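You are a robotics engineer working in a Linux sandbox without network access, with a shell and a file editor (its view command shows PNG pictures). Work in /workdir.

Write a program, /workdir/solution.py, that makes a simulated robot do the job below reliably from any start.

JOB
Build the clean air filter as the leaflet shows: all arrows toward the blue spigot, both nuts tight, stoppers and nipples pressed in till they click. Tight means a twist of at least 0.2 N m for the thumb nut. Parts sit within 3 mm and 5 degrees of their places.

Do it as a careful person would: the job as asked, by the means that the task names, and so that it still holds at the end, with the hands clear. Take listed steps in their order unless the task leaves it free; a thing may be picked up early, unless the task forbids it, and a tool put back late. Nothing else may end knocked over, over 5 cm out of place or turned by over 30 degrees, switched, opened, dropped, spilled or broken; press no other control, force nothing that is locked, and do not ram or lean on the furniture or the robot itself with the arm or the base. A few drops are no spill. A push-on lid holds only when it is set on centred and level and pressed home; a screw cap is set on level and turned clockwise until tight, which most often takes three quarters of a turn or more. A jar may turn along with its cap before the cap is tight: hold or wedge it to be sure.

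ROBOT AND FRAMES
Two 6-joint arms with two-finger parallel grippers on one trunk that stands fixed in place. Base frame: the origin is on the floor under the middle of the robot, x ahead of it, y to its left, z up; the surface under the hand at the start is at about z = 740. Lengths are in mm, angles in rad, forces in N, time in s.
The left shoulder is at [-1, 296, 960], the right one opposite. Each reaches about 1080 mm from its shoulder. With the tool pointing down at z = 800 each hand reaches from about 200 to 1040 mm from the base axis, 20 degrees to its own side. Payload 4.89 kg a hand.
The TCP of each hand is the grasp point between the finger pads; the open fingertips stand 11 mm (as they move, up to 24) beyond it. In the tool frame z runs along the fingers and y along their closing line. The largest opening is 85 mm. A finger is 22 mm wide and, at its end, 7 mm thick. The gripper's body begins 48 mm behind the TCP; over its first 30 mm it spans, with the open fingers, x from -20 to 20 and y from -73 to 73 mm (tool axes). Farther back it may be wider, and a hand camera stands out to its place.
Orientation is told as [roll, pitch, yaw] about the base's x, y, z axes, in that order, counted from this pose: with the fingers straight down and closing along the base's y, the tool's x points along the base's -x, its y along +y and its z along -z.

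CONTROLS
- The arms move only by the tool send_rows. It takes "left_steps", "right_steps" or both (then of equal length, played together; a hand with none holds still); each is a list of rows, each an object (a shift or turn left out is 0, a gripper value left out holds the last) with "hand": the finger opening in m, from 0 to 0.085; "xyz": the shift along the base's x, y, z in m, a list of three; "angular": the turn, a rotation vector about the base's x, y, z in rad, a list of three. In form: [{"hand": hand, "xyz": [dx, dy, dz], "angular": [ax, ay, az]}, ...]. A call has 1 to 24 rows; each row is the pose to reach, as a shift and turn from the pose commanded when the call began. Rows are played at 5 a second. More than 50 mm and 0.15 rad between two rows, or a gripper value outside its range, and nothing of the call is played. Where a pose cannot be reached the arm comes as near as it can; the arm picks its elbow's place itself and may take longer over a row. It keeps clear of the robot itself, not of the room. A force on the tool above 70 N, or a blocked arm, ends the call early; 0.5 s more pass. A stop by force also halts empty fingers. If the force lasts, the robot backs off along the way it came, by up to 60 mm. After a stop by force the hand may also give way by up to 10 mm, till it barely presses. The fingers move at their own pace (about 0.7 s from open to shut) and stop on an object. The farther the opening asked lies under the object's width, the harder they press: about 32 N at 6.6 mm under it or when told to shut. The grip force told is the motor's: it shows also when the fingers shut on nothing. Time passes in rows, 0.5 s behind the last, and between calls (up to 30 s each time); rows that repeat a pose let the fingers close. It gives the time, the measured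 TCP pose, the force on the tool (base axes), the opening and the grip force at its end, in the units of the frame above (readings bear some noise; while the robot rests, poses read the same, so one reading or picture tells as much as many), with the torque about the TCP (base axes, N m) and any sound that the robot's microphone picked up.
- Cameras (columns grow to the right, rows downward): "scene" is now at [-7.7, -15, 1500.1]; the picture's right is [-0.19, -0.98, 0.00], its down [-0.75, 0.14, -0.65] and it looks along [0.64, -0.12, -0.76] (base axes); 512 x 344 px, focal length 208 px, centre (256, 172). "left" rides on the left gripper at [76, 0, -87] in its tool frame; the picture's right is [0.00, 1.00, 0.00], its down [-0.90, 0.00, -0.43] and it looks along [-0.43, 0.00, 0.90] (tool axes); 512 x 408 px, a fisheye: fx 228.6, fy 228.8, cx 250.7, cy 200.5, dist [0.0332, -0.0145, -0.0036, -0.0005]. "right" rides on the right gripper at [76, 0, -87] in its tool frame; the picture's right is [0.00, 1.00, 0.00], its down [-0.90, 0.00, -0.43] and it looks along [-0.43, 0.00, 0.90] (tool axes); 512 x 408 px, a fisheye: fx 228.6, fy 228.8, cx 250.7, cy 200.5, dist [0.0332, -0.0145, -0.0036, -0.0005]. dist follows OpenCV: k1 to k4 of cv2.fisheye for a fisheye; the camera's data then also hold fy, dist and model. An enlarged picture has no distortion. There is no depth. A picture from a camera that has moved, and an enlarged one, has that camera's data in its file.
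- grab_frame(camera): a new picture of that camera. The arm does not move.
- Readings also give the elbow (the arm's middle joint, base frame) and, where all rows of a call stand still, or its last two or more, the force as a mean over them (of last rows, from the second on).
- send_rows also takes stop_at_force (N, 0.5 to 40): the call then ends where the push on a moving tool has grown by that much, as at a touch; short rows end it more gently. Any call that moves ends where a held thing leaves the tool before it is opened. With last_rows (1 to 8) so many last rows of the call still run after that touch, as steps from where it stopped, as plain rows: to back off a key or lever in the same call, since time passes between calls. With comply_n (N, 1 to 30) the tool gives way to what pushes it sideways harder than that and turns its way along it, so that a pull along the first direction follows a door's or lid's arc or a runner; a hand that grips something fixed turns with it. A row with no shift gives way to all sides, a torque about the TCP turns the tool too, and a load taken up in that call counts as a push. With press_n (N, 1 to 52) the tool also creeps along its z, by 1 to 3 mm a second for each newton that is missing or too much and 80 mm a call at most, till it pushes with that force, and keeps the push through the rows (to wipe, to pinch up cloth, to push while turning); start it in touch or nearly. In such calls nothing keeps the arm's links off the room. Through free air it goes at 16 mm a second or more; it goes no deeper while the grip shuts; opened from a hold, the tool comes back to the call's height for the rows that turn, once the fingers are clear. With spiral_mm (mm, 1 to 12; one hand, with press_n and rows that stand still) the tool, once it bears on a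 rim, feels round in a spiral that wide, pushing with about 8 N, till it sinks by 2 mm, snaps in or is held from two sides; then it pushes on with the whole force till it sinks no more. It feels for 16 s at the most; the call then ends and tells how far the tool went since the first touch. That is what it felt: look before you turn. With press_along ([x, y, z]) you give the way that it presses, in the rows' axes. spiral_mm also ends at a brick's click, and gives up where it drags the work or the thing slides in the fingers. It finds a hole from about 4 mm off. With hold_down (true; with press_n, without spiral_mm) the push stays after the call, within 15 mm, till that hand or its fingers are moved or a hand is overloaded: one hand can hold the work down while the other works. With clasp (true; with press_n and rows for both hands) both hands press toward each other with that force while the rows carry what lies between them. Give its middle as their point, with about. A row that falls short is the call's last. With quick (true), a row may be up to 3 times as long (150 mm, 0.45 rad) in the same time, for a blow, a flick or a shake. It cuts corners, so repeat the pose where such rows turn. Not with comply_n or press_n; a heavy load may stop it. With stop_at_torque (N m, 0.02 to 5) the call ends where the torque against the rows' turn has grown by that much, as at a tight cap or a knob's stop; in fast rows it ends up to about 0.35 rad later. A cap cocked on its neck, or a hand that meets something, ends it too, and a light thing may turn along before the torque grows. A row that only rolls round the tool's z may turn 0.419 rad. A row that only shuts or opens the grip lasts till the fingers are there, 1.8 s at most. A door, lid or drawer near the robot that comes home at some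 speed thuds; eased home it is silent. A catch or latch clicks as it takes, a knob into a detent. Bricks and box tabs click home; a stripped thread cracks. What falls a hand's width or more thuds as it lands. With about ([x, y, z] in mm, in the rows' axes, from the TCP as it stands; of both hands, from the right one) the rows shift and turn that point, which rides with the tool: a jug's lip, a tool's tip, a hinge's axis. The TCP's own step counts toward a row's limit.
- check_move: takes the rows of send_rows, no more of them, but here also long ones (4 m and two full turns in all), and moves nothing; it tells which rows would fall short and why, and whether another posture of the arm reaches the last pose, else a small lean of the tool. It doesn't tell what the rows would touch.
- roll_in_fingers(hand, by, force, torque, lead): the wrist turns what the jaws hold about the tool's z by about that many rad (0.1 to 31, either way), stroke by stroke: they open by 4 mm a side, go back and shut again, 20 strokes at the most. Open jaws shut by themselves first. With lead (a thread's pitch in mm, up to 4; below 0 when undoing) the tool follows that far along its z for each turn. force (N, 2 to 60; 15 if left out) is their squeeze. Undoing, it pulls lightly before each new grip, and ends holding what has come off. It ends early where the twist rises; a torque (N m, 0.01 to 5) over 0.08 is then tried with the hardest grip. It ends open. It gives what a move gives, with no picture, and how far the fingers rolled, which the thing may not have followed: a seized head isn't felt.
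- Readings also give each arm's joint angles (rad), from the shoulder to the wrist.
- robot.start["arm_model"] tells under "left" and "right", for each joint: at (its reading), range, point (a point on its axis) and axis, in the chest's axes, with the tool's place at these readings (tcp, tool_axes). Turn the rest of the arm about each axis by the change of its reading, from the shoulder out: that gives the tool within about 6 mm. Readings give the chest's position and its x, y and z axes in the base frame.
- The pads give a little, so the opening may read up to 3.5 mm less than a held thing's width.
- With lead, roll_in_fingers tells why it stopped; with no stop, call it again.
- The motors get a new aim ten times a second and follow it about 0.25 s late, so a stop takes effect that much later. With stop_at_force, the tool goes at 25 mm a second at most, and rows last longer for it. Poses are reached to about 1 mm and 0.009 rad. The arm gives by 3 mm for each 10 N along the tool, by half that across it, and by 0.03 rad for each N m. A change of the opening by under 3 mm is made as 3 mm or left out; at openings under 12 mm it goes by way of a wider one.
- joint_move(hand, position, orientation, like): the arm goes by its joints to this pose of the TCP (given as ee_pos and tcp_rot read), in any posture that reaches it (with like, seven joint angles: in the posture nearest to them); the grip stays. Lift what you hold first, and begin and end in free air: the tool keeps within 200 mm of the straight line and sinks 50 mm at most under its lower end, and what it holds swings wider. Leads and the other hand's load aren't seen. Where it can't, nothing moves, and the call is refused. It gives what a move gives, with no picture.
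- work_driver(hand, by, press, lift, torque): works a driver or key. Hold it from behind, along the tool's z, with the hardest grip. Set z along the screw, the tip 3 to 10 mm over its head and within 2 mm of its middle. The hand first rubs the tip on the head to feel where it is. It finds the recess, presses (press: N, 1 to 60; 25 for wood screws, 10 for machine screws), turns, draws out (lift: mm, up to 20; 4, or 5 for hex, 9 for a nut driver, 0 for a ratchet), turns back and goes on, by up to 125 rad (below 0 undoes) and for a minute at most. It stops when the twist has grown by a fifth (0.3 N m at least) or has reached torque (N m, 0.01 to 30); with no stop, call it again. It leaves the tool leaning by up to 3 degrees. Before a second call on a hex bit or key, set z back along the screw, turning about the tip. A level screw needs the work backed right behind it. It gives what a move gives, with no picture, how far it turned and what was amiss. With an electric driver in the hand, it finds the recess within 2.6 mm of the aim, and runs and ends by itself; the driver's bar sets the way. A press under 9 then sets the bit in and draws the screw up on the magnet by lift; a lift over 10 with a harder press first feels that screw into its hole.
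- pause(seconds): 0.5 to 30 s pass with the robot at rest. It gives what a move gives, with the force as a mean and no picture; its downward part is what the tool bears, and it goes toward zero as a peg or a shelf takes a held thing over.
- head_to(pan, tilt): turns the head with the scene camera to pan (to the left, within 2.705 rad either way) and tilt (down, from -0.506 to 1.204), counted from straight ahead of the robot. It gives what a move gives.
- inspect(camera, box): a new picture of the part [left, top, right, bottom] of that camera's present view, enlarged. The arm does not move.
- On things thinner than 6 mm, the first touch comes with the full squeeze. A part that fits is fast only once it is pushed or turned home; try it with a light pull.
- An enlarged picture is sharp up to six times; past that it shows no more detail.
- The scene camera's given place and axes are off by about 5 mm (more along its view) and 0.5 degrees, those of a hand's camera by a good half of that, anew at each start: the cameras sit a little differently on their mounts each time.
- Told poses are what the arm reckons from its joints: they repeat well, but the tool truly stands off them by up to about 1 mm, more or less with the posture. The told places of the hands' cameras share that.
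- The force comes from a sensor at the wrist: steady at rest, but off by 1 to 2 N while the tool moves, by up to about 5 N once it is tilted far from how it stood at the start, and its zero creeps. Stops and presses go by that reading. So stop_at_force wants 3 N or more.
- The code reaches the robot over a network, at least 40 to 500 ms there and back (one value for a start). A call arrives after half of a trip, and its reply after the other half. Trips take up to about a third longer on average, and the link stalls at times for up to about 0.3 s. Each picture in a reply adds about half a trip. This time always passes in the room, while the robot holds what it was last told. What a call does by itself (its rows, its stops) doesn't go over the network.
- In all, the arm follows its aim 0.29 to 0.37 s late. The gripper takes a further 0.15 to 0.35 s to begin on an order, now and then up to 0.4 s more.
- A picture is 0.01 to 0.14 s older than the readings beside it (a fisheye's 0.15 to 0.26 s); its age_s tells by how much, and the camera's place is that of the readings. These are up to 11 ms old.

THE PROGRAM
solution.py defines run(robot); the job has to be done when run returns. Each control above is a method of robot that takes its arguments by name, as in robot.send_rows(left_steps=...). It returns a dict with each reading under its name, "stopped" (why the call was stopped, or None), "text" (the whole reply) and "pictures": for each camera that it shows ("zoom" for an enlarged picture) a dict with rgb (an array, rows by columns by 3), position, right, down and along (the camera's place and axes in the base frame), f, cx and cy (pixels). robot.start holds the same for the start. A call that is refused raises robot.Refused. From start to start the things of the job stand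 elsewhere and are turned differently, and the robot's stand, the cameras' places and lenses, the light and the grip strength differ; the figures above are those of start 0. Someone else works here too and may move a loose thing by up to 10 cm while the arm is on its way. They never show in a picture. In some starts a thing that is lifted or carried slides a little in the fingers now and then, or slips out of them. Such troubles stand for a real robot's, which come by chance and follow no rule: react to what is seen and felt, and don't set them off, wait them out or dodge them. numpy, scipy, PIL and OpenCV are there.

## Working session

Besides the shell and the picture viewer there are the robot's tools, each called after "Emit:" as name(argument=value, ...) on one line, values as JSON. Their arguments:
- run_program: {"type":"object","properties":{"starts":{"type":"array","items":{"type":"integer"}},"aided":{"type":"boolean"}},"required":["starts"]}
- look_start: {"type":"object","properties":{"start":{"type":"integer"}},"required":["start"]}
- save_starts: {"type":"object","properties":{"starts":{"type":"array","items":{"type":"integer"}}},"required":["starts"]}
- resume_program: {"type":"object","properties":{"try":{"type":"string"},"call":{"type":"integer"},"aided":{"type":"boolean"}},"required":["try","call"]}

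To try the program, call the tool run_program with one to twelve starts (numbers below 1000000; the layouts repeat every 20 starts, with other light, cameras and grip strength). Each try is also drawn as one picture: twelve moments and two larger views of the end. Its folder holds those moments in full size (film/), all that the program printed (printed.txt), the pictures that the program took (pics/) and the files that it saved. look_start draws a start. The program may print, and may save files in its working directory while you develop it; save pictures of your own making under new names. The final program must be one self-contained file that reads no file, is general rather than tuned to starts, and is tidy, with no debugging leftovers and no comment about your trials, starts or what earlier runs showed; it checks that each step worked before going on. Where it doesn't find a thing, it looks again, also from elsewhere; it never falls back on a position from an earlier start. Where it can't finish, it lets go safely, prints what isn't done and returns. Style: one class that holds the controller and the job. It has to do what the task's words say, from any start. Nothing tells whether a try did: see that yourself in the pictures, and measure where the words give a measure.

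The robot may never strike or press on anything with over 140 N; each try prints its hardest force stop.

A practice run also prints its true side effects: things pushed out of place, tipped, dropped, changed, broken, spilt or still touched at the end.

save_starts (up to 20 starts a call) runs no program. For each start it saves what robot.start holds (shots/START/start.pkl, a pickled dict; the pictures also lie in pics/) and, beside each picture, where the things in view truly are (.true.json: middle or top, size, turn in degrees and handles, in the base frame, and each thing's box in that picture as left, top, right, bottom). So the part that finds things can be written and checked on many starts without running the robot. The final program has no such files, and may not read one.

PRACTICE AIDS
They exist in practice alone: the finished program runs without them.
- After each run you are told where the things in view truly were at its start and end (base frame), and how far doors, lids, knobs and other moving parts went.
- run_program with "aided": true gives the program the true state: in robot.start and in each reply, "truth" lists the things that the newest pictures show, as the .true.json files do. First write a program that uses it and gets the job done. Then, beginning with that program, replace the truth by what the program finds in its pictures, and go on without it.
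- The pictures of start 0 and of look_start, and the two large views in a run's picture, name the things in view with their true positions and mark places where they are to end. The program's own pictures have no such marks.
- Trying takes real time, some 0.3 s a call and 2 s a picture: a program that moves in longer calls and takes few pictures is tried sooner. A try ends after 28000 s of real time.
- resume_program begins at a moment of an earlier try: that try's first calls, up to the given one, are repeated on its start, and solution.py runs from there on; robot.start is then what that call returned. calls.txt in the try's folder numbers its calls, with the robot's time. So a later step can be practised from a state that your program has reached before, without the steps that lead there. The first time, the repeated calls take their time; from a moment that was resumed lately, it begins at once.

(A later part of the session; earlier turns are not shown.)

```bash
cd /workdir && cat src/25_arm.py src/40_find.py
```

```text
# ---------------------------------------------------------------- the arms and the hands

SIDE = {"left": 1, "right": -1}
OTHER = {"left": "right", "right": "left"}
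SHOULDER = np.array([60.0, 420.0, 960.0])
UPPER_ARM, FOREARM, WRIST_LINK, WRIST_TO_TCP = 425.0, 392.0, 100.0, 242.1
CAMERA = shift(76, 0, -87) @ turn(Y, -25.5) @ turn(Z, 90)
CAMERA_BOX = (60, 97, -14, 14, -114, -82)
HUB = {"left": np.array([500, 140, 1050]), "right": np.array([500, -240, 1050])}
PARK = {"left": shift(330, 400, 1250) @ TOOL_DOWN, "right": shift(300, -285, 1300) @ TOOL_DOWN}


def posture(hand, poses):
    """For a stack of tool poses: how far they are within the arm's limits, the wrist's roll, and balls around the arm."""
    mirror = np.array([1, SIDE[hand], 1])
    x, z = poses[:, :3, 0] * mirror, poses[:, :3, 2] * mirror
    wrist = poses[:, :3, 3] * mirror - SHOULDER - WRIST_TO_TCP * z
    radius = np.maximum(np.hypot(wrist[:, 0], wrist[:, 1]), 135)
    pan = np.arctan2(wrist[:, 1], wrist[:, 0]) + np.arcsin(134 / radius)
    ahead = np.stack([np.cos(pan), np.sin(pan), 0 * pan], 1)
    outward = np.cross(Z, ahead)
    link = unit(np.cross(z, outward))
    fore_end = wrist - WRIST_LINK * link + 127 * outward
    far, high = (fore_end * ahead).sum(1), fore_end[:, 2]
    bend = np.arccos(np.clip((far ** 2 + high ** 2 - UPPER_ARM ** 2 - FOREARM ** 2) / (2 * UPPER_ARM * FOREARM), -1, 1))
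    lift = np.arctan2(far, high) - np.arctan2(FOREARM * np.sin(bend), UPPER_ARM + FOREARM * np.cos(bend))
    pitch = lift + bend - np.arctan2(-link[:, 2], (link * ahead).sum(1))
    roll = np.arctan2(-(x * np.cross(link, z)).sum(1), -(x * link).sum(1)) * SIDE[hand]
    elbow = UPPER_ARM * (np.sin(lift)[:, None] * ahead + np.cos(lift)[:, None] * Z) - 7 * outward
    balls = [elbow + (fore_end - elbow) * f for f in (0.3, 0.6, 0.8)] + [fore_end + 20 * outward]
    balls += [elbow + 20 * outward, wrist - WRIST_LINK * link - 15 * link, wrist - 15 * z, wrist + 55 * z]
    balls = (np.stack(balls, 1) + SHOULDER) * mirror
    parked = apply(PARK[OTHER[hand]], [(0, 0, -40), (0, 0, -200)])
    apart = np.linalg.norm(balls[:, :, None] - parked, axis=-1).min((1, 2))
    leeway = [bend - 0.22, 2.75 - bend, pitch + 1, 2.97 - np.abs(roll), 0.9 - np.abs((z * outward).sum(1)),
              radius / 220 - 1, apart / 185 - 1]
    return np.min(leeway, 0), roll, balls


def fingertip(opening):
    """How far the fingertips stand beyond the TCP."""
    return np.interp(opening, [27, 55, 85], [24, 20, 11])


def finger_boxes(opening):
    h, tip = opening / 2, fingertip(opening)
    one = [(-11, 11, h, h + 7, tip - 38, tip), (-7.5, 7.5, h + 5, h + 13, tip - 46, tip - 7),
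           (-13.5, 13.5, h + 5, h + 30, tip - 58, tip - 42), (-19.5, 19.5, 8, 48 + h / 2, -58, tip - 60),
           (-19.5, 19.5, 8, 68, -90, -58)]
    return one + [(x0, x1, -y1, -y0, z0, z1) for x0, x1, y0, y1, z0, z1 in one]


PALM_BOXES = [(-30, 30, -42, 42, -105, -50), (-38, 38, -38, 38, -160, -90), (-53, -30, -20, 20, -120, -83)]


@lru_cache(None)
def hand_points(opening):
    """Points on the hand, and the room that each of them needs."""
    boxes = finger_boxes(opening)
    fine = np.vstack([box_points(box, 6.5) for box in boxes[:2] + boxes[5:7]])
    coarse = np.vstack([box_points(box, 22) for box in [*boxes[2:5], *boxes[7:], *PALM_BOXES, CAMERA_BOX]])
    return np.vstack([fine, coarse]), np.repeat([0.0, 3.0], [len(fine), len(coarse)])


def clearances(hand, poses, opening, boxes, load=None):
    """For a stack of tool poses, the gap from the arm, the hand and its load to the boxes; -99 if out of reach."""
    leeway, _, balls = posture(hand, poses)
    points, room = hand_points(round(opening))
    if load is not None:
        points, room = np.vstack([points, load]), np.append(room, np.zeros(len(load)))
    gaps = np.full(len(poses), -99.0)
    for i in np.flatnonzero(leeway > 0):
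        camera = apply(poses[i], [(90, 0, -100)])
        if np.linalg.norm(balls[i, :4] - camera, axis=1).min() > 85:
            near = [box for box, gap in zip(boxes, box_distances(poses[i, None, :3, 3], boxes)[:, 0]) if gap < 230]
            gaps[i] = (box_distances(balls[i], boxes) - 50).min()
            if near:
                gaps[i] = min(gaps[i], (box_distances(apply(poses[i], points), near) - room).min())
    return gaps


def sweep(hand, start, goal, step=45.0):
    """Poses on a straight line, close enough to be rows; the wrist rolls evenly, within its range."""
    roll = posture(hand, np.array([start, goal]))[1]
    lean = swing(start[:3, 2], goal[:3, 2])
    count = int(distance(start, goal) / step) + 1
    while True:
        shares = np.arange(1, count + 1) / count
        poses = np.array([twist(f * lean) @ start for f in shares])
        poses[:, :3, 3] = start[:3, 3] + shares[:, None] * (goal[:3, 3] - start[:3, 3])
        lag = posture(hand, poses)[1] - roll[0] - shares * (roll[1] - roll[0])
        poses = poses @ np.array([twist(Z * a) for a in lag])
        widest = max(degrees_between(a, b) for a, b in zip([start, *poses], poses))
        if widest < 8 or count > 90:
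            return poses
        count = max(count + 1, min(int(count * widest / 7.8), 91))


@lru_cache(None)
def part_points(kind):
    return np.vstack([box_points(box, 30 if kind == "cover" else 14) for box in BOXES[kind]])


def raised(pose, level, opening, load=None):
    """The tool pose, lifted if need be so that no point of the hand or its load is below the level."""
    points = hand_points(round(opening))[0]
    lowest = apply(pose, points if load is None else np.vstack([points, load]))[:, 2].min()
    return shift(z=max(0.0, level - lowest)) @ pose


def upright(pose):
    """The tool pose, swung about the TCP so that the fingers point straight down."""
    return swung(pose, pose[:3, 2], -Z)


def moved_to(pose, point):
    return shift(*(point - pose[:3, 3])) @ pose


def crossing(hand, start, goal, opening, room, load=None):
    """Poses that lead above everything on the table, from over the start to over the goal; None if there are none."""
    for level in (CRUISE_Z, CRUISE_Z + 70, CRUISE_Z + 160):
        first, last = (raised(pose, level, opening, load) for pose in (start, goal))
        needed = min(8.0, clearances(hand, np.array([first, last]), opening, room, load).min() - 2)
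        straight = [raised(upright(pose), level, opening, load) for pose in (first, last)]
        drawn_in = [moved_to(pose, HUB[hand]) for pose in (first, *straight, last)]
        for detour in ([], straight, drawn_in[3:], drawn_in[:1], drawn_in) if needed > -6 else ():
            stops = [first, *detour, last]
            legs = [sweep(hand, a, b, 45 if load is None else 30) for a, b in zip(stops, stops[1:])]
            if all(clearances(hand, leg, opening, room, load).min() > needed for leg in legs):
                return np.vstack([first[None], *legs])
    return None


def lowered(hand, poses, opening, boxes, load, ends):
    """A crossing that carries its load no higher than it must: some 35 mm above the boxes."""
    boxes, sink, free = swollen(boxes, 12), np.zeros(len(poses)), np.arange(len(poses))
    for depth in range(0, 130, 10):
        free = free[clearances(hand, shift(z=-depth - 15) @ poses[free], opening, boxes, load) > 5]
        sink[free] = depth
    sink[[0, -1]] = np.minimum(sink[[0, -1]], poses[[0, -1], 2, 3] - [end[2, 3] for end in ends])
    rows_apart = np.abs(np.subtract.outer(*[np.arange(len(poses))] * 2))
    sink = (sink + 25 * np.maximum(rows_apart - 1, 0)).min(1)
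    return np.array([shift(z=-depth) @ pose for depth, pose in zip(sink, poses)])
# ---------------------------------------------------------------- finding things

def find_fixtures(pics):
    """The poses of the table, the leaflet, the housing and the block, or None if one of them is in doubt."""
    found = {"table": locate(pics, EDGES["table"], (700, -100), 850, TABLE_Z, 5.0, np.arange(-12, 12.5))}
    table = found["table"][0]
    if table is None:
        return None
    for kind, height in (("housing", 68), ("block", 16)):
        found[kind] = locate(pics, EDGES[kind], table[:2, 3] - (100, 0), 380, TABLE_Z + height, 2.5, np.arange(0, 180, 2))
    steps = [(x, y, 0, 0, 0, a) for x, y, a in product(range(-90, 91, 9), range(-135, 136, 9), range(-12, 13, 3))]
    leaflet, _ = best_of(pics[-2:], EDGES["leaflet"], table @ shift(130, 0, 4) @ turn(Y, 29), steps, 2.0)
    found["leaflet"] = fit(pics, EDGES["leaflet"], leaflet, reach=8)
    if min(score for _, score in found.values()) < 0.45:
        return None
    poses = {kind: pose for kind, (pose, _) in found.items()}
    return {**poses, "housing": red_to_blue(pics, "housing", poses["housing"])}


def red_to_blue(pics, kind, pose):
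    """The pose of the housing or the cover, turned round if need be so that its red and blue marks fit."""
    def agreement(guess):
        marks = apply(guess, RED_AND_BLUE[kind])
        return sum(colours_at(pic, marks) @ [1, 0, -1] @ ([1, -1] * in_view(pic, marks)) for pic in pics)

    return max((pose, pose @ turn(Z, 180)), key=agreement)


def fit_mount(pics, edges, poses):
    """Fits the error of a camera's mount together with the poses of the flat marks that its pictures show."""
    error, score = np.eye(4), 0.0
    for reach in (6.0, 2.0):
        boxes = [placed_boxes(poses[0], BOXES["housing"]) if i else [] for i in range(len(poses))]
        seen = [(pic, i, visible_edges(pic, edges[i], pose, boxes[i])) for pic in pics for i, pose in enumerate(poses)]
        seen = [view for view in seen if len(view[2]) > 15]
        if len(seen) < 4:
            return error, poses, 0.0

        def draw(x, seen=seen, error=error, poses=poses):
            mount = nudged(error, x[:6])
            return [draw_edges(Thing(**{**vars(pic), "pose": pic.pose @ mount}), rows, nudged(poses[i], x[6 + 6 * i:12 + 6 * i]))
                    for pic, i, rows in seen]

        x, score = adjust([view[0] for view in seen], draw, [3, 3, 4, 0.4, 0.4, 0.4] + [5, 5, 0.1, 0, 0, 2] * len(poses), reach)
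        error, poses = nudged(error, x[:6]), [nudged(pose, x[6 + 6 * i:12 + 6 * i]) for i, pose in enumerate(poses)]
    return error, poses, score


def table_colour(pic, table, boxes):
    """The log colour of the bare table in a picture."""
    ground = apply(table, [(x, y, 0) for x, y in product(range(-335, 340, 12), range(-485, 490, 12))])
    ground = ground[in_view(pic, ground, boxes)]
    return np.median(np.log(colours_at(pic, ground) + 2), 0) if len(ground) else np.full(3, np.nan)


def silhouette(pic, kind, pose):
    """The log colours of the pixels inside a turned part's outline, and of those just around it."""
    mask = np.zeros(pic.rgb.shape[:2], np.uint8)
    rings = [apply(pose, circle(r, z, 2)[:, :3]) for z, r in PROFILES[kind]]
    for pair in zip(rings, rings[1:]):
        cv2.fillConvexPoly(mask, cv2.convexHull(np.rint(project(pic, np.vstack(pair))).astype(np.int32)), 1)
    scale = pic.focal[0] / distance(pic.pose, pose)
    inside, outside = (cv2.distanceTransform(m, cv2.DIST_L2, 3) / scale for m in (mask, 1 - mask))
    return np.log(pic.rgb[inside > 1.2] + 2), np.log(pic.rgb[(outside > 1.2) & (outside < 4)] + 2)


def facing(pic, pose, points, normal):
    """How squarely the camera looks at points on a part's face: 1 from straight ahead, 0 from the side."""
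    return unit(apply(inv(pose), pic.pose[:3, 3]) - np.mean(points, 0)) @ normal


def reads_as(pic, pose, word):
    """How well the label on a cartridge's top matches a word, from -1 to 1."""
    ink = cv2.putText(np.zeros((60, 200), np.uint8), word, (5, 40), cv2.FONT_HERSHEY_DUPLEX, 1, 255, 4)
    left, top, width, height = cv2.boundingRect(ink)
    rows = round(4 * LETTER_HEIGHTS[word])
    ink = cv2.resize(ink[top:top + height, left:left + width], (100, rows), interpolation=cv2.INTER_AREA)
    ink = np.pad(ink, (((34 - rows) // 2,) * 2, (2, 2))).astype(np.float32)
    xs, ys = np.meshgrid(np.arange(-5, 5, 0.25), np.arange(-3.2, 24.8, 0.25), indexing="ij")
    label = np.log(colours_at(pic, apply(pose, np.stack([xs, ys, 0 * xs + 30], -1))).sum(-1) + 6)
    ink, label = (cv2.GaussianBlur(image, (0, 0), 1.5) - cv2.GaussianBlur(image, (0, 0), 10) for image in (ink, label))
    return cv2.matchTemplate(label, ink, cv2.TM_CCOEFF_NORMED).max()


def contrast(inside, around):
    """How well two sets of colours can be told apart, from 0 to 1."""
    one, other = np.median(inside, 0), np.median(around, 0)
    shares = [(np.abs(colours - one).sum(1) < np.abs(colours - other).sum(1)).mean() for colours in (inside, around)]
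    return shares[0] - shares[1]


def look_of(pic, kind, pose):
    """How a part looks, as in STEPS, and how well its colour fills its outline (0 to 1)."""
    if kind == "cartridge":
        face = np.array([(x, y, 30) for x in (-6.3, 6.3) for y in (-24, -21, -9, -5, 0, 5, 10, 15, 20, 25)])
        arrow = [(x, -15.2, 30) for x in (-3, 0, 2)]
        on_top = facing(pic, pose, face, Z) > 0.3
        if not on_top:
            sides = [(apply(turn(X, a), face - (a != 180) * 2.5 * Z), apply(turn(X, a), Z)) for a in (90, 180, 270)]
            face = max(sides, key=lambda side: facing(pic, pose, *side))[0]
        colour, ink = (np.median(np.log(colours_at(pic, apply(pose, points)) + 2), 0) for points in (face, arrow))
        marks, fill = (np.nan, np.nan), 1.0
        if on_top:
            marks = np.clip(ink[1] - colour[1], -0.25, 0.25), 0.6 * (reads_as(pic, pose, "CARBON") - reads_as(pic, pose, "MESH"))
            fill = float(abs(marks[0]) > 0.2)
    else:
        inside, around = silhouette(pic, kind, pose)
        if min(len(inside), len(around)) < 10:
            return np.zeros(4), 0.0
        colour, other = np.median(inside, 0), np.median(around, 0)
        fill = max(contrast(inside, around), contrast(tint_of(inside), tint_of(around)))
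        marks = 0.25 * (colour[1] - other[1]), np.nan
    return np.array([*tint_of(colour - pic.ground), *marks]), fill


def tint_of(colours):
    return colours[..., [0, 2]] - colours[..., [1]]


def unlikeness(look, step):
    """How far a look is from a step's. Glare pales strong colours, so their strength counts less than their hue."""
    seen, meant = (np.r_[tint[:2] / np.hypot(1, np.linalg.norm(tint[:2]) / 1.2), tint[2:]] for tint in (look, step.look))
    return np.linalg.norm(np.nan_to_num(seen - meant))


def middle_of(part):
    return apply(part.pose, MIDDLES[part.kind])


def recognised(pic, kind, pose, score):
    """The part at the pose, or None if the picture shows no such colours there."""
    look, fill = look_of(pic, kind, pose)
    if fill > 0.55 and min(unlikeness(look, step) for step in STEPS if step.kind == kind) < 0.45:
        return Thing(kind=kind, pose=pose, look=look, score=score)
    return None


def turned_edges(edges, attitude, height):
    """The edges that a part in that attitude shows to a camera that high above it."""
    rows = edges(apply(inv(attitude), height * Z))
    return np.hstack([apply(attitude, rows[:, :3]), rows[:, 3:] @ attitude[:3, :3].T])


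def find_parts(pic, middle, radius, boxes):
    """The small parts that rest on the table around the middle in their usual way."""
    parts = []
    for kind, height, yaw_step in (("cartridge", 60, 6), ("nut", 15, 360), ("stopper", 8, 10), ("nipple", 8, 8)):
        rest = RESTS[kind]
        rows = turned_edges(EDGES[kind], rest, 2000)
        plane = plane_edges([pic], middle, radius, TABLE_Z + height, 1.0, boxes)
        for guess, _ in match(plane, rows[rows[:, 2] > height - 4], range(0, 360, yaw_step), 10):
            pose = shift(z=-height) @ guess @ rest
            for start in [pose, pose @ OVERTURNED[kind]] if kind in PROFILES else [pose]:
                pose, score = fit([pic], EDGES[kind], start, reach=1.5, boxes=boxes)
                if score > 0.54 and in_view(pic, apply(pose, part_points(kind)), boxes).mean() > 0.75:
                    parts.append(recognised(pic, kind, levelled(kind, pose), score))
    return distinct(filter(None, parts))


def has_gone(pic, part, boxes):
    """Whether a picture shows a part's place well, but not the part."""
    shown = in_view(pic, apply(part.pose, part_points(part.kind)), boxes).mean() > 0.9
    return shown and fit([pic], EDGES[part.kind], part.pose, boxes=boxes)[1] < 0.45


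def distinct(parts):
    """Of parts that would overlap, only the one that was seen best."""
    kept = []
    for part in sorted(parts, key=lambda p: -p.score - (p.kind in ("cartridge", "cover"))):
        if not overlaps(part, kept):
            kept.append(part)
    return kept


def overlaps(part, others):
    return any(box_distances(middle_of(part)[None], boxes_of([other])).min() < 4 for other in others)


def levelled(kind, pose):
    """The pose without the slight tilt of a measurement; a round part is also spun till its y axis is level."""
    centred = pose @ shift(*MIDDLES[kind])
    if kind in PROFILES:
        centred = centred @ twist(Z * np.arctan2(-pose[2, 1], -pose[2, 0]))
    steepest = centred[:3, np.abs(centred[2, :3]).argmax()]
    if abs(steepest[2]) > 0.9975:
        centred = swung(centred, steepest * np.sign(steepest[2]), Z)
    return centred @ inv(shift(*MIDDLES[kind]))


def right_way_round(pics, pose, boxes):
    """Of the four poses in which a cartridge fills the same space, the one that its arrow speaks for."""
    arrow = polyline(ARROW, 30, 0.7)

    def evidence(guess):
        views = [(pic, visible_edges(pic, lambda eye: arrow, guess, boxes), facing(pic, guess, arrow[:, :3], Z)) for pic in pics]
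        return sum(square * (edge_response(pic, *draw_edges(pic, rows, guess), 2.0) - 0.25).sum()
                   for pic, rows, square in views if square > 0.2 and len(rows))

    return max((pose, *(pose @ turn(axis, 180) for axis in (X, Y, Z))), key=evidence)


# ---------------------------------------------------------------- finding a part that has fallen

OUTLINES = {**EDGES, "cartridge": lambda eye: cuboid_edges(CARTRIDGE_HALF, eye, 2.5)}


def novelty(pic, grid, boxes, step):
    """Weights for the edges on a grid: low where known things show, unless the step's colour shows there."""
    eye = pic.pose[:3, 3]
    known = hidden(eye + (grid - eye) * (TABLE_Z + 1 - eye[2]) / (grid[..., 2:] - eye[2]), eye, swollen(boxes, 2.5))
    tint = tint_of(cv2.GaussianBlur(np.log(colours_at(pic, grid) + 8), (0, 0), 0.7) - pic.ground)
    own = np.linalg.norm(tint - step.look[:2], axis=-1) + 0.1 < np.linalg.norm(tint - (0.05, -0.05), axis=-1)
    return np.where(known & ~cv2.dilate(own.astype(np.uint8), np.ones((5, 5))).astype(bool), 0.4, 1.0)


def sightings(pic, step, middle, boxes):
    """Rough poses, in any attitude, in which the step's part would fit a picture from above; the best first."""
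    if step.kind in PROFILES:
        sides, res, heights = [turn(X, a) for a in range(0, 181, 15)], 1.0, (12, 80)
    else:
        sides = [turn(X, a) @ turn(Z, b) for a in range(0, 91, 15) for b in np.arange(0, 180, 15 / np.sin(np.radians(a + 1)))]
        res, heights = 2.0, (12, 45, 85)
    found, eye = [], pic.pose[:3, 3]
    for height in heights:
        plane = plane_edges([pic], middle, 180, TABLE_Z + height, res)
        plane.field *= novelty(pic, plane.grid, boxes, step)
        for side in sides:
            side = side @ inv(shift(*MIDDLES[step.kind]))
            rows = turned_edges(OUTLINES[step.kind], side, 330)
            rows[:, :2] *= 330 / (330 - rows[:, 2:3])
            weight = np.sum(rows[:, 3:5] ** 2) ** -0.7 * len(rows)
            found += [(score * weight, swung(guess, Z, eye - guess[:3, 3]) @ side)
                      for guess, score in match(plane, rows, range(0, 360, 12), 4)]
    return [pose for _, pose in sorted(found, key=lambda f: -f[0])[:400]]


def refit(pics, kind, pose, boxes, reach, spread=4.0):
    """Like fit, with all six freedoms; a part that is mostly hidden scores less."""
    pose, score = fit(pics, OUTLINES[kind], pose, np.repeat([spread, 1.5 * spread], 3), reach, boxes=boxes)
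    seen = np.mean([in_view(pic, apply(pose, part_points(kind)), swollen(boxes, -3)).mean() for pic in pics])
    return pose, score * min(1.0, 0.55 + seen)


def polish(pics, kind, pose, boxes):
    """Refits a pose from starting points all around it, for as long as its score grows."""
    hops = [shift(*size * axis) for size in (3.5, -3.5) for axis in (X, Y, Z)]
    hops += [turn(axis, size) for size in (10, -10) for axis in (X, Y, Z)[:2 if kind in PROFILES else 3]]
    best = refit(pics, kind, pose, boxes, 2.0)
    for _ in range(4):
        last, best = best, max(best, *(refit(pics, kind, best[0] @ hop, boxes, 2.0) for hop in hops), key=lambda f: f[1])
        if best[1] < last[1] + 0.02:
            break
    return best


def find_fallen(pics, step, middle, things):
    """Likely poses of the step's part, in any attitude and on anything. The first picture is from above."""
    kind, boxes = step.kind, boxes_of(things)
    opaque = boxes_of(thing for thing in things if thing.kind != "cover")
    rough = []
    for pose in sightings(pics[0], step, middle, boxes):
        ray = unit(pics[0].pose[:3, 3] - pose[:3, 3])
        span = 40 if kind in PROFILES else 24
        pose, support = best_of(pics, OUTLINES[kind], pose, [(*ray * d, 0, 0, 0) for d in range(-span, span + 1, 3)], 3.0, boxes=opaque)
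        if -12 < box_distances(apply(pose, part_points(kind)), boxes).min() < 15:
            rough.append((pose, support))
    fits = [refit(pics, kind, pose, opaque, 4.0) for pose, _ in sorted(rough, key=lambda r: -r[1])[:50]]
    if kind in PROFILES:
        fits = [(pose, score) for pose, score in fits if any(recognised(pic, kind, pose, score) for pic in pics[:2])]
    parts = distinct(Thing(kind=kind, pose=pose, score=score) for pose, score in fits if score > 0.35)
    return list(filter(None, (identify(pics, part, things) for part in parts[:4])))


def attitudes(kind, pose):
    """The pose, and others about the same middle that a part might be mistaken in."""
    if kind not in PROFILES:
        rests = product(range(0, 180, 12), (RESTS[kind], *HALFWAY_RESTS[kind][1:3]))
        return [pose, pose @ turn(X, 90), *(shift(*pose[:2, 3], TABLE_Z) @ turn(Z, yaw) @ rest for yaw, rest in rests)]
    sides = [turn(Z, yaw) @ turn(Y, tilt) for tilt in (45, 90, 135) for yaw in range(0, 360, 36)] + [turn(Y, 0), turn(Y, 180)]
    middle = shift(*apply(pose, MIDDLES[kind]))
    return [pose, pose @ OVERTURNED[kind], *(middle @ side @ inv(shift(*MIDDLES[kind])) for side in sides)]


def rests_on(kind, pose, boxes):
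    """Whether a part at the pose touches one of the boxes without sinking into any."""
    points = np.vstack([circle(r, z, 4)[:, :3] for z, r in PROFILES[kind]]) if kind in PROFILES else part_points(kind)
    return -4 < box_distances(apply(pose, points), boxes).min() < 6


def identify(pics, part, things):
    """The part near a rough pose, as several pictures show it; None if there is none that rests on something."""
    kind, boxes, opaque = part.kind, boxes_of(things), boxes_of(thing for thing in things if thing.kind != "cover")

    def likeliest(fits, count):
        ranked = sorted(fits, key=lambda f: -f[1] - 0.08 * (np.abs(levelled(kind, f[0])[2, :3]).max() > 0.999))
        return [pose for pose, _ in ranked if rests_on(kind, pose, boxes)][:count]

    steps = [(*step, 0, 0, 0) for step in product(np.arange(-7.5, 8, 2.5), repeat=3)]
    starts = [best_of(pics, OUTLINES[kind], start, steps, 3.0, boxes=opaque)[0] for start in attitudes(kind, part.pose)]
    fits = [refit(pics, kind, start, opaque, 3.0) for start in (part.pose, *starts)]
    for pose in likeliest([polish(pics, kind, pose, opaque) for pose in likeliest(fits, 3)], 1):
        score = np.mean(sorted(refit([pic], kind, pose, opaque, 1.0, 0.7)[1] for pic in pics)[-3:])
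        pose = levelled(kind, right_way_round(pics, pose, opaque) if kind == "cartridge" else pose)
        points = apply(pose, part_points(kind))
        views = sorted(pics, key=lambda pic: -in_view(pic, points, swollen(opaque, -3)).mean() - 0.3 * facing(pic, pose, [Z], Z))
        if score > 0.6:
            return next(filter(None, (recognised(pic, kind, pose, score) for pic in views[:2])), None)
    return None



def cover_at(pose):
    return Thing(kind="cover", pose=pose, look=np.zeros(4), score=1.0)


def find_leaning_cover(pics, middle):
    """The cover, face up and maybe leaning on something, or None. The first picture is from above."""
    rows = cover_edges()
    inner, spread, fits = rows[np.abs(rows[:, 0] - 15) < 100], (4, 4, 4, 5, 5, 3), []
    for height in (15, 45, 75):
        plane = plane_edges(pics[:1], middle, 150, TABLE_Z + height, 1.5)
        for guess, _ in match(plane, inner[inner[:, 2] == 0], range(0, 360, 3), 3):
            ray = unit(apply(inv(guess), pics[0].pose[:3, 3]))
            steps = [(*ray * d, a, b, 0) for d, a, b in product(range(-24, 25, 4), range(-32, 33, 8), range(-24, 25, 4))]
            pose, _ = best_of(pics, lambda eye: inner, guess, steps, 3.0, guess[:3, :3])
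            pose, _ = fit(pics, lambda eye: inner, pose, spread, 4.0)
            fits.append(fit(pics, cover_edges, pose, spread, 3.0))
    pose, score = max(fits, key=lambda f: f[1], default=(None, 0.0))
    return cover_at(pose) if score > 0.55 else None
```

```bash
cd /workdir && cat dbg.py dev.py | head -170; cat t5.py | head -60
```

```text
import pickle as _pk, time as _time, traceback as _tb
np.set_printoptions(precision=2,suppress=True,linewidth=170)
def heading(v): return np.degrees(np.arctan2(v[1],v[0]))
def desc(T): return 'None' if T is None else f'({T[0,3]:.1f},{T[1,3]:.1f},{T[2,3]:.1f}) yaw {heading(T[:3,0]):.1f} up {np.round(T[:3,2],3)}'
_STD=('time_s','left_','right_','chest','head pan','truth')
class _Rob:
    def __init__(s,r,log): s._r=r; s._log=log; s.start=r.start; s.Refused=r.Refused; s.n=0; s.truth=None
    def __getattr__(s,k):
        f=getattr(s._r,k)
        def g(**a):
            r=f(**a); s.n+=1
            if r.get('pictures') and 'truth' in r: s.truth=r['truth']
            return r
        return g
class Dbg(FilterBuilder):
    n=0
    def __init__(s,robot):
        s.log=open('log.txt','w',buffering=1); super().__init__(_Rob(robot,None))
    def p(s,*a): print(*a,file=s.log)
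    def call(s,control,**a):
        r=super().call(control,**a)
        ex=[l[:300] for l in s.state['text'].split('\n') if l and not l.startswith(_STD) and 'joints allow' not in l and 'hardest' not in l and 'as was asked' not in l]
        if ex: s.p(f'   #{s.robot.n} t{s.state["time_s"]} {control}',ex)
        return r
    def snap(s,hand,point=None,radius=None):
        p=super().snap(hand,point,radius); s.n+=1
        d=dict(vars(p),rgb=p.rgb.astype('u1'),fields={},hand=hand,point=point,radius=radius,tool=s.tool(hand),t=s.state['time_s'],
               fixtures={k:v.pose for k,v in s.fixtures.items()},held=s.held and (s.held.part.kind,s.held.grip),opening=s.opening(hand),
               loose=[dict(vars(t)) for t in s.loose],fitted=[dict(vars(t)) for t in s.fitted],truth=s.robot.truth,call=s.robot.n,mount=dict(s.mount))
        _pk.dump(d,open(f'p{s.n:03d}.pkl','wb')); p.n=s.n
        return p
    def get_bearings(s):
        super().get_bearings()
        for k,v in s.fixtures.items(): s.p(k,desc(v.pose))
    def note(s,what,kind,val,T,T0):
        if T is None: T=T0=np.eye(4)
        d=(T-T0)[:3,3]; r=np.degrees(rotvec_between(T0,T))
        s.p(f'  [{s.n}] #{s.robot.n} t{s.state["time_s"]:.0f} {what} {kind} {val:.2f} d {d} r {r}', f"F {s.state[s.active+'_wrist_force']} z {T[2,3]:.1f}" if what in('insert','press','roll') else desc(T) if what in('examine','fallen','relocate') else '')
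    def plan(s,part,step):
        t=_time.process_time(); p=super().plan(part,step); g=part.pose@p.grasp.pose; h=p.target@p.grasp.pose
        s.p(f'PLAN {step.name} at {part.pose[:3,3]} up {part.pose[:3,2]} {p.hand} w{p.grasp.width} o{p.grasp.opening} tilt {np.degrees(np.arccos(min(1,-g[2,2]))):.0f}>{np.degrees(np.arccos(min(1,-h[2,2]))):.0f} cam {"high" if h[2,0]>0.01 else "low"} cost {p.cost:.1f}', 'direct' if p.seated else f'relay {p.target[:3,3]}', f'{_time.process_time()-t:.1f}s #{s.robot.n}')
        return p
    def survey(s,step):
        s.p(f'SURVEY BEGIN [{s.n}] lost_at',s.lost_at,[m.name for m in s.missing()])
        super().survey(step); nm={id(p):st.name for st,p in s.named_parts()}
        s.p('SURVEY t',s.state['time_s'],f'[{s.n}]','; '.join(f"{nm.get(id(p),'?'+p.kind)[:7]} {p.pose[0,3]:.0f},{p.pose[1,3]:.0f} {p.score:.2f}" for p in s.loose),'MISSING',[m.name for m in s.missing()])
    def look_for_fallen(s,point):
        s.p(f'LOOKFALLEN [{s.n+1}] {point}',[m.name for m in s.missing()]); super().look_for_fallen(point)
    def note_trouble(s,step,trouble):
        s.snap(s.active)
        s.p(f'TROUBLE [{s.n}] #{s.robot.n} t{s.state["time_s"]} {step.name}: {trouble}; tool {desc(s.tool(s.active))} w {s.opening(s.active)}')
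    drop={}
    def play(s,hand,poses,opening=None,**o):
        k=s.held and s.held.hand==hand and s.held.part.kind
        if k and not o and len(poses)>8 and not getattr(s.held,'rolled',0):
            s.held.rolled=1; p,n=s.drop.get(k,(0,0))
            if n and s.rng.random()<p:
                s.drop[k]=(p,n-1); i=int(s.rng.integers(0,min(len(poses)-5,19))); base=s.tool(hand); w=s.opening(hand)
                rows=[{"xyz":((q-base)[:3,3]/1000).tolist(),"angular":rotvec_between(base,q).tolist(),"hand":0 if j<i else min(w+14,85)/1000} for j,q in enumerate(poses[:i+4])]
                s.call('send_rows',**{hand+'_steps':rows}); s.grip(hand,0); s.p(f'INJECT {k} row {i}/{len(poses)} tool {desc(s.tool(hand))}')
                return 'the held thing left the tool (injected)'
        return super().play(hand,poses,opening,**o)
import glob,pickle,json,time
import numpy as np, cv2
from PIL import Image
_src=''.join(open(f).read() for f in sorted(glob.glob('/workdir/src/[1-8]*.py'))); open('/workdir/v/all.py','w').write(_src); exec(compile(_src,'/workdir/v/all.py','exec'))
np.set_printoptions(precision=2,suppress=True,linewidth=160)
def mk(p): return picture_of(p)
def LP(f): return mk(pickle.load(open(f,'rb')))
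def LJ(f):
    p={k:(np.array(v) if isinstance(v,list) else v) for k,v in json.load(open(f+'.json')).items()}; p['rgb']=np.array(Image.open(f+'.png').convert('RGB')); return mk(p)
def toolpose(r,h):
    T=shift(*r[h+'_ee_pos']); T[:3,:3]=Rotation.from_euler('xyz',r[h+'_tcp_rot']).as_matrix(); return T@TOOL_DOWN
def startpics(s):
    st=pickle.load(open(f'/workdir/shots/{s}/start.pkl','rb'))
    return [picture_of(st['pictures'][h],tool=toolpose(st,h)) for h in ('left','right')],st
def truth(s):
    T={}
    for cn in ['scene','left','right']:
        for t in json.load(open(f'/workdir/shots/{s%20}/pics/000_{cn}.true.json'))['things']: T[(t['name'],tuple(t['centre']))]=t
    return list(T.values())
def overlay(pic,items,k=2,gamma=.7):
    im=(255*(cv2.resize(pic.rgb.astype('f4'),None,fx=k,fy=k,interpolation=cv2.INTER_CUBIC).clip(0,255)/255)**gamma).astype('u1')
    for it in items:
        e,T=it[:2]; e=EDGES[e] if isinstance(e,str) else e
        if T is None: continue
        rows=visible_edges(pic,e,T)
        if not len(rows): continue
        uv=(draw_edges(pic,rows,T)[0]+.5)*k-.5
        for q in uv: cv2.circle(im,(int(round(q[0])),int(round(q[1]))),0 if k<2 else 1,(0,255,0),-1)
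        if len(it)>2: cv2.putText(im,it[2],(int(uv[:,0].min()),int(uv[:,1].min())-3),0,.45,(255,255,0))
    return im
def sheet(ims,n,out='/workdir/v/a.png'):
    h=max(i.shape[0] for i in ims); w=max(i.shape[1] for i in ims)
    M=np.zeros((h*((len(ims)+n-1)//n),w*n,3),'u1')
    for k,i in enumerate(ims): M[(k//n)*h:(k//n)*h+i.shape[0],(k%n)*w:(k%n)*w+i.shape[1]]=i
    Image.fromarray(M).save(out)
def desc(T): return 'None' if T is None else f'({T[0,3]:.2f},{T[1,3]:.2f},{T[2,3]:.2f}) yaw {heading(T[:3,0]):.2f} up {np.round(T[:3,2],3)}'
def RP(run,n):
    d=pickle.load(open(f'/workdir/runs/{run}/p{n:03d}.pkl','rb')); d['rgb']=d['rgb'].astype('f4'); return Thing(**d)
def RPS(run): return [RP(run,int(f[-7:-4])) for f in sorted(glob.glob(f'/workdir/runs/{run}/p???.pkl'))]
def heading(v): return np.degrees(np.arctan2(v[1],v[0]))
_G={}
def grounds(run):
    if run not in _G:
        g={}
        for n in range(3,16):
            p=RP0(run,n)
            if p.radius is None and p.fixtures: g.setdefault(p.hand,[]).append(table_colour(p,p.fixtures['table'],boxes_of(Thing(kind=k,pose=v) for k,v in p.fixtures.items() if k!='table')))
        _G[run]={h:np.nanmedian(v,0) for h,v in g.items()}
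    return _G[run]
RP0=RP
def RP(run,n):
    p=RP0(run,n)
    if not hasattr(p,'ground'): p.ground=grounds(run)[p.hand]
    return p
def scene(p): return [Thing(kind=k,pose=v) for k,v in p.fixtures.items()]+[Thing(**t) for t in p.loose+p.fitted]
def records(run):
    for l in open(f'/workdir/runs/{run}/log.txt'):
        if l.startswith('DROP'):
            w=l.split('[')[0].split(); a,b=int(w[-2]),int(w[-1]); name=' '.join(w[1:-2])
            yield name,[RP(run,n) for n in range(b,a-1,-1)]
def mkscene(things,part,act='right'):
    boxes=boxes_of(things); tab=[t for t in things if t.kind=='table'][0].pose
    room=boxes_of(t for t in things if t.kind in('table','leaflet'))+placed_boxes(tab,[(-350,350,-500,500,0,108)])
    return Thing(boxes=boxes,room=room,active=act,failed=[],spots=free_spots(tab,boxes,part[:3,3]))
import re
def recs(pat,g='013'):
    for f in sorted(glob.glob(f'runs/{g}_*/log.txt')):
        for l in open(f):
            m=re.match(r'\s+\[(\d+)\] #\d+ t\d+ '+pat,l)
            if m: yield f.split('/')[1],int(m.group(1)),l
def shrink(p,f):
    if f==1: return p
    q=Thing(**vars(p)); n=round(p.rgb.shape[0]*f); f=n/p.rgb.shape[0]
    q.rgb=cv2.resize(p.rgb,(n,n),interpolation=cv2.INTER_AREA); q.focal=p.focal*f; q.centre=(p.centre+.5)*f-.5; q.fields={}; return q
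from dev import *
import sys
TAB={0:(750,-135),1:(752,-78),2:(750,-129),3:(700,-80),4:(801,-82),5:(752,-130),6:(750,-80),7:(748,-76),8:(802,-132),9:(751,-185),10:(708,-79),11:(652,-180),12:(653,-178),13:(651,-176),14:(751,-76),15:(798,-77),16:(751,-79),17:(752,-131),18:(802,-80),19:(750,-79)}
LF={0:(122,48,-2),1:(94,-99,3),2:(105,-52,2),3:(111,48,-7),5:(95,73,2),7:(94,86,2),8:(100,43,-6),9:(92,-8,-5),10:(110,43,0),12:(132,-18,0),13:(102,-81,6),15:(114,39,-2),16:(106,55,-6),19:(107,18,-1)}
NAME={'housing cover':'cover','blanking stopper':'stopper'}
def mkscene(things,part,act):
    boxes=boxes_of(things); tab=[t for t in things if t.kind=='table'][0].pose
    room=boxes_of(t for t in things if t.kind in('table','leaflet'))+placed_boxes(tab,[(-350,350,-500,500,0,108)])
    return Thing(boxes=boxes,room=room,active=act,failed=[],spots=free_spots(tab,boxes,part[:3,3]))
def lean(T): return np.degrees(np.arccos(min(1,-T[2,2])))
def pdesc(pl,pose): 
    a,b=pose@pl.grasp.pose,pl.target@pl.grasp.pose
    return f"{'' if pl.seated else 'R'}w{pl.grasp.width:.0f}{pl.hand[0]}{lean(a):.0f}>{lean(b):.0f}{'' if lean(b)<10 else 'hi' if b[2,0]>0 else 'lo'}/{pl.cost:.0f}"
if __name__=='__main__':
  for s in map(int,sys.argv[1:]):
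    tab=shift(*TAB[s],740); lf=LF.get(s,(125,0,0))
    things=[Thing(kind='table',pose=tab),Thing(kind='leaflet',pose=tab@shift(lf[0],lf[1],4)@turn(Z,lf[2])@turn(Y,29)),Thing(kind='block',pose=tab@shift(-157,0,16)@turn(Z,90))]
    if s==12: things[-1].pose=shift(494,-201,756)@turn(Z,-86.3)
    loose=[]; nip=['red nipple','blue nipple']
    for t in truth(s):
        n=NAME.get(t['name'],t['name']); T=shift(*t['centre'])@turn(Z,t['yaw'])
        if n=='filter housing': H=shift(z=25)@T; things.append(Thing(kind='housing',pose=H)); continue
        if n=='pressure nipple': n=nip.pop()
        k=[x.kind for x in STEPS if x.name==n][0]
        T={'cartridge':T,'cover':shift(z=-7)@T,'nut':shift(z=-7)@T,'stopper':T@turn(Z,180)@turn(Y,90)@shift(z=-3),'nipple':T@turn(Y,90)@shift(z=-10.5)}[k]
        loose.append(Thing(kind=k,pose=T,name=n))
    act='left'; out=[]; t0=time.time()
    for st in STEPS:
        c=[p for p in loose if p.name==st.name]; seat=H@st.seat
        if c:
            p=c[0]; loose=[q for q in loose if q is not p]; pose=p.pose; d=[]
            for _ in range(3):
                pl=plan_for(p.kind,pose,seat,mkscene(things+loose,pose,act))
                if not pl: d.append(f'NONE{pose[:2,3].round()}'); break
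                d.append(pdesc(pl,pose)); act=pl.hand; pose=pl.target
                if pl.seated: break
            if len(d)>1 or not pl or pl.cost>6: out.append(st.name[:3]+':'+'+'.join(d))
        things.append(Thing(kind=st.kind,pose=seat))
    print(s,' '.join(out),f'{time.time()-t0:.0f}s',flush=True)
```

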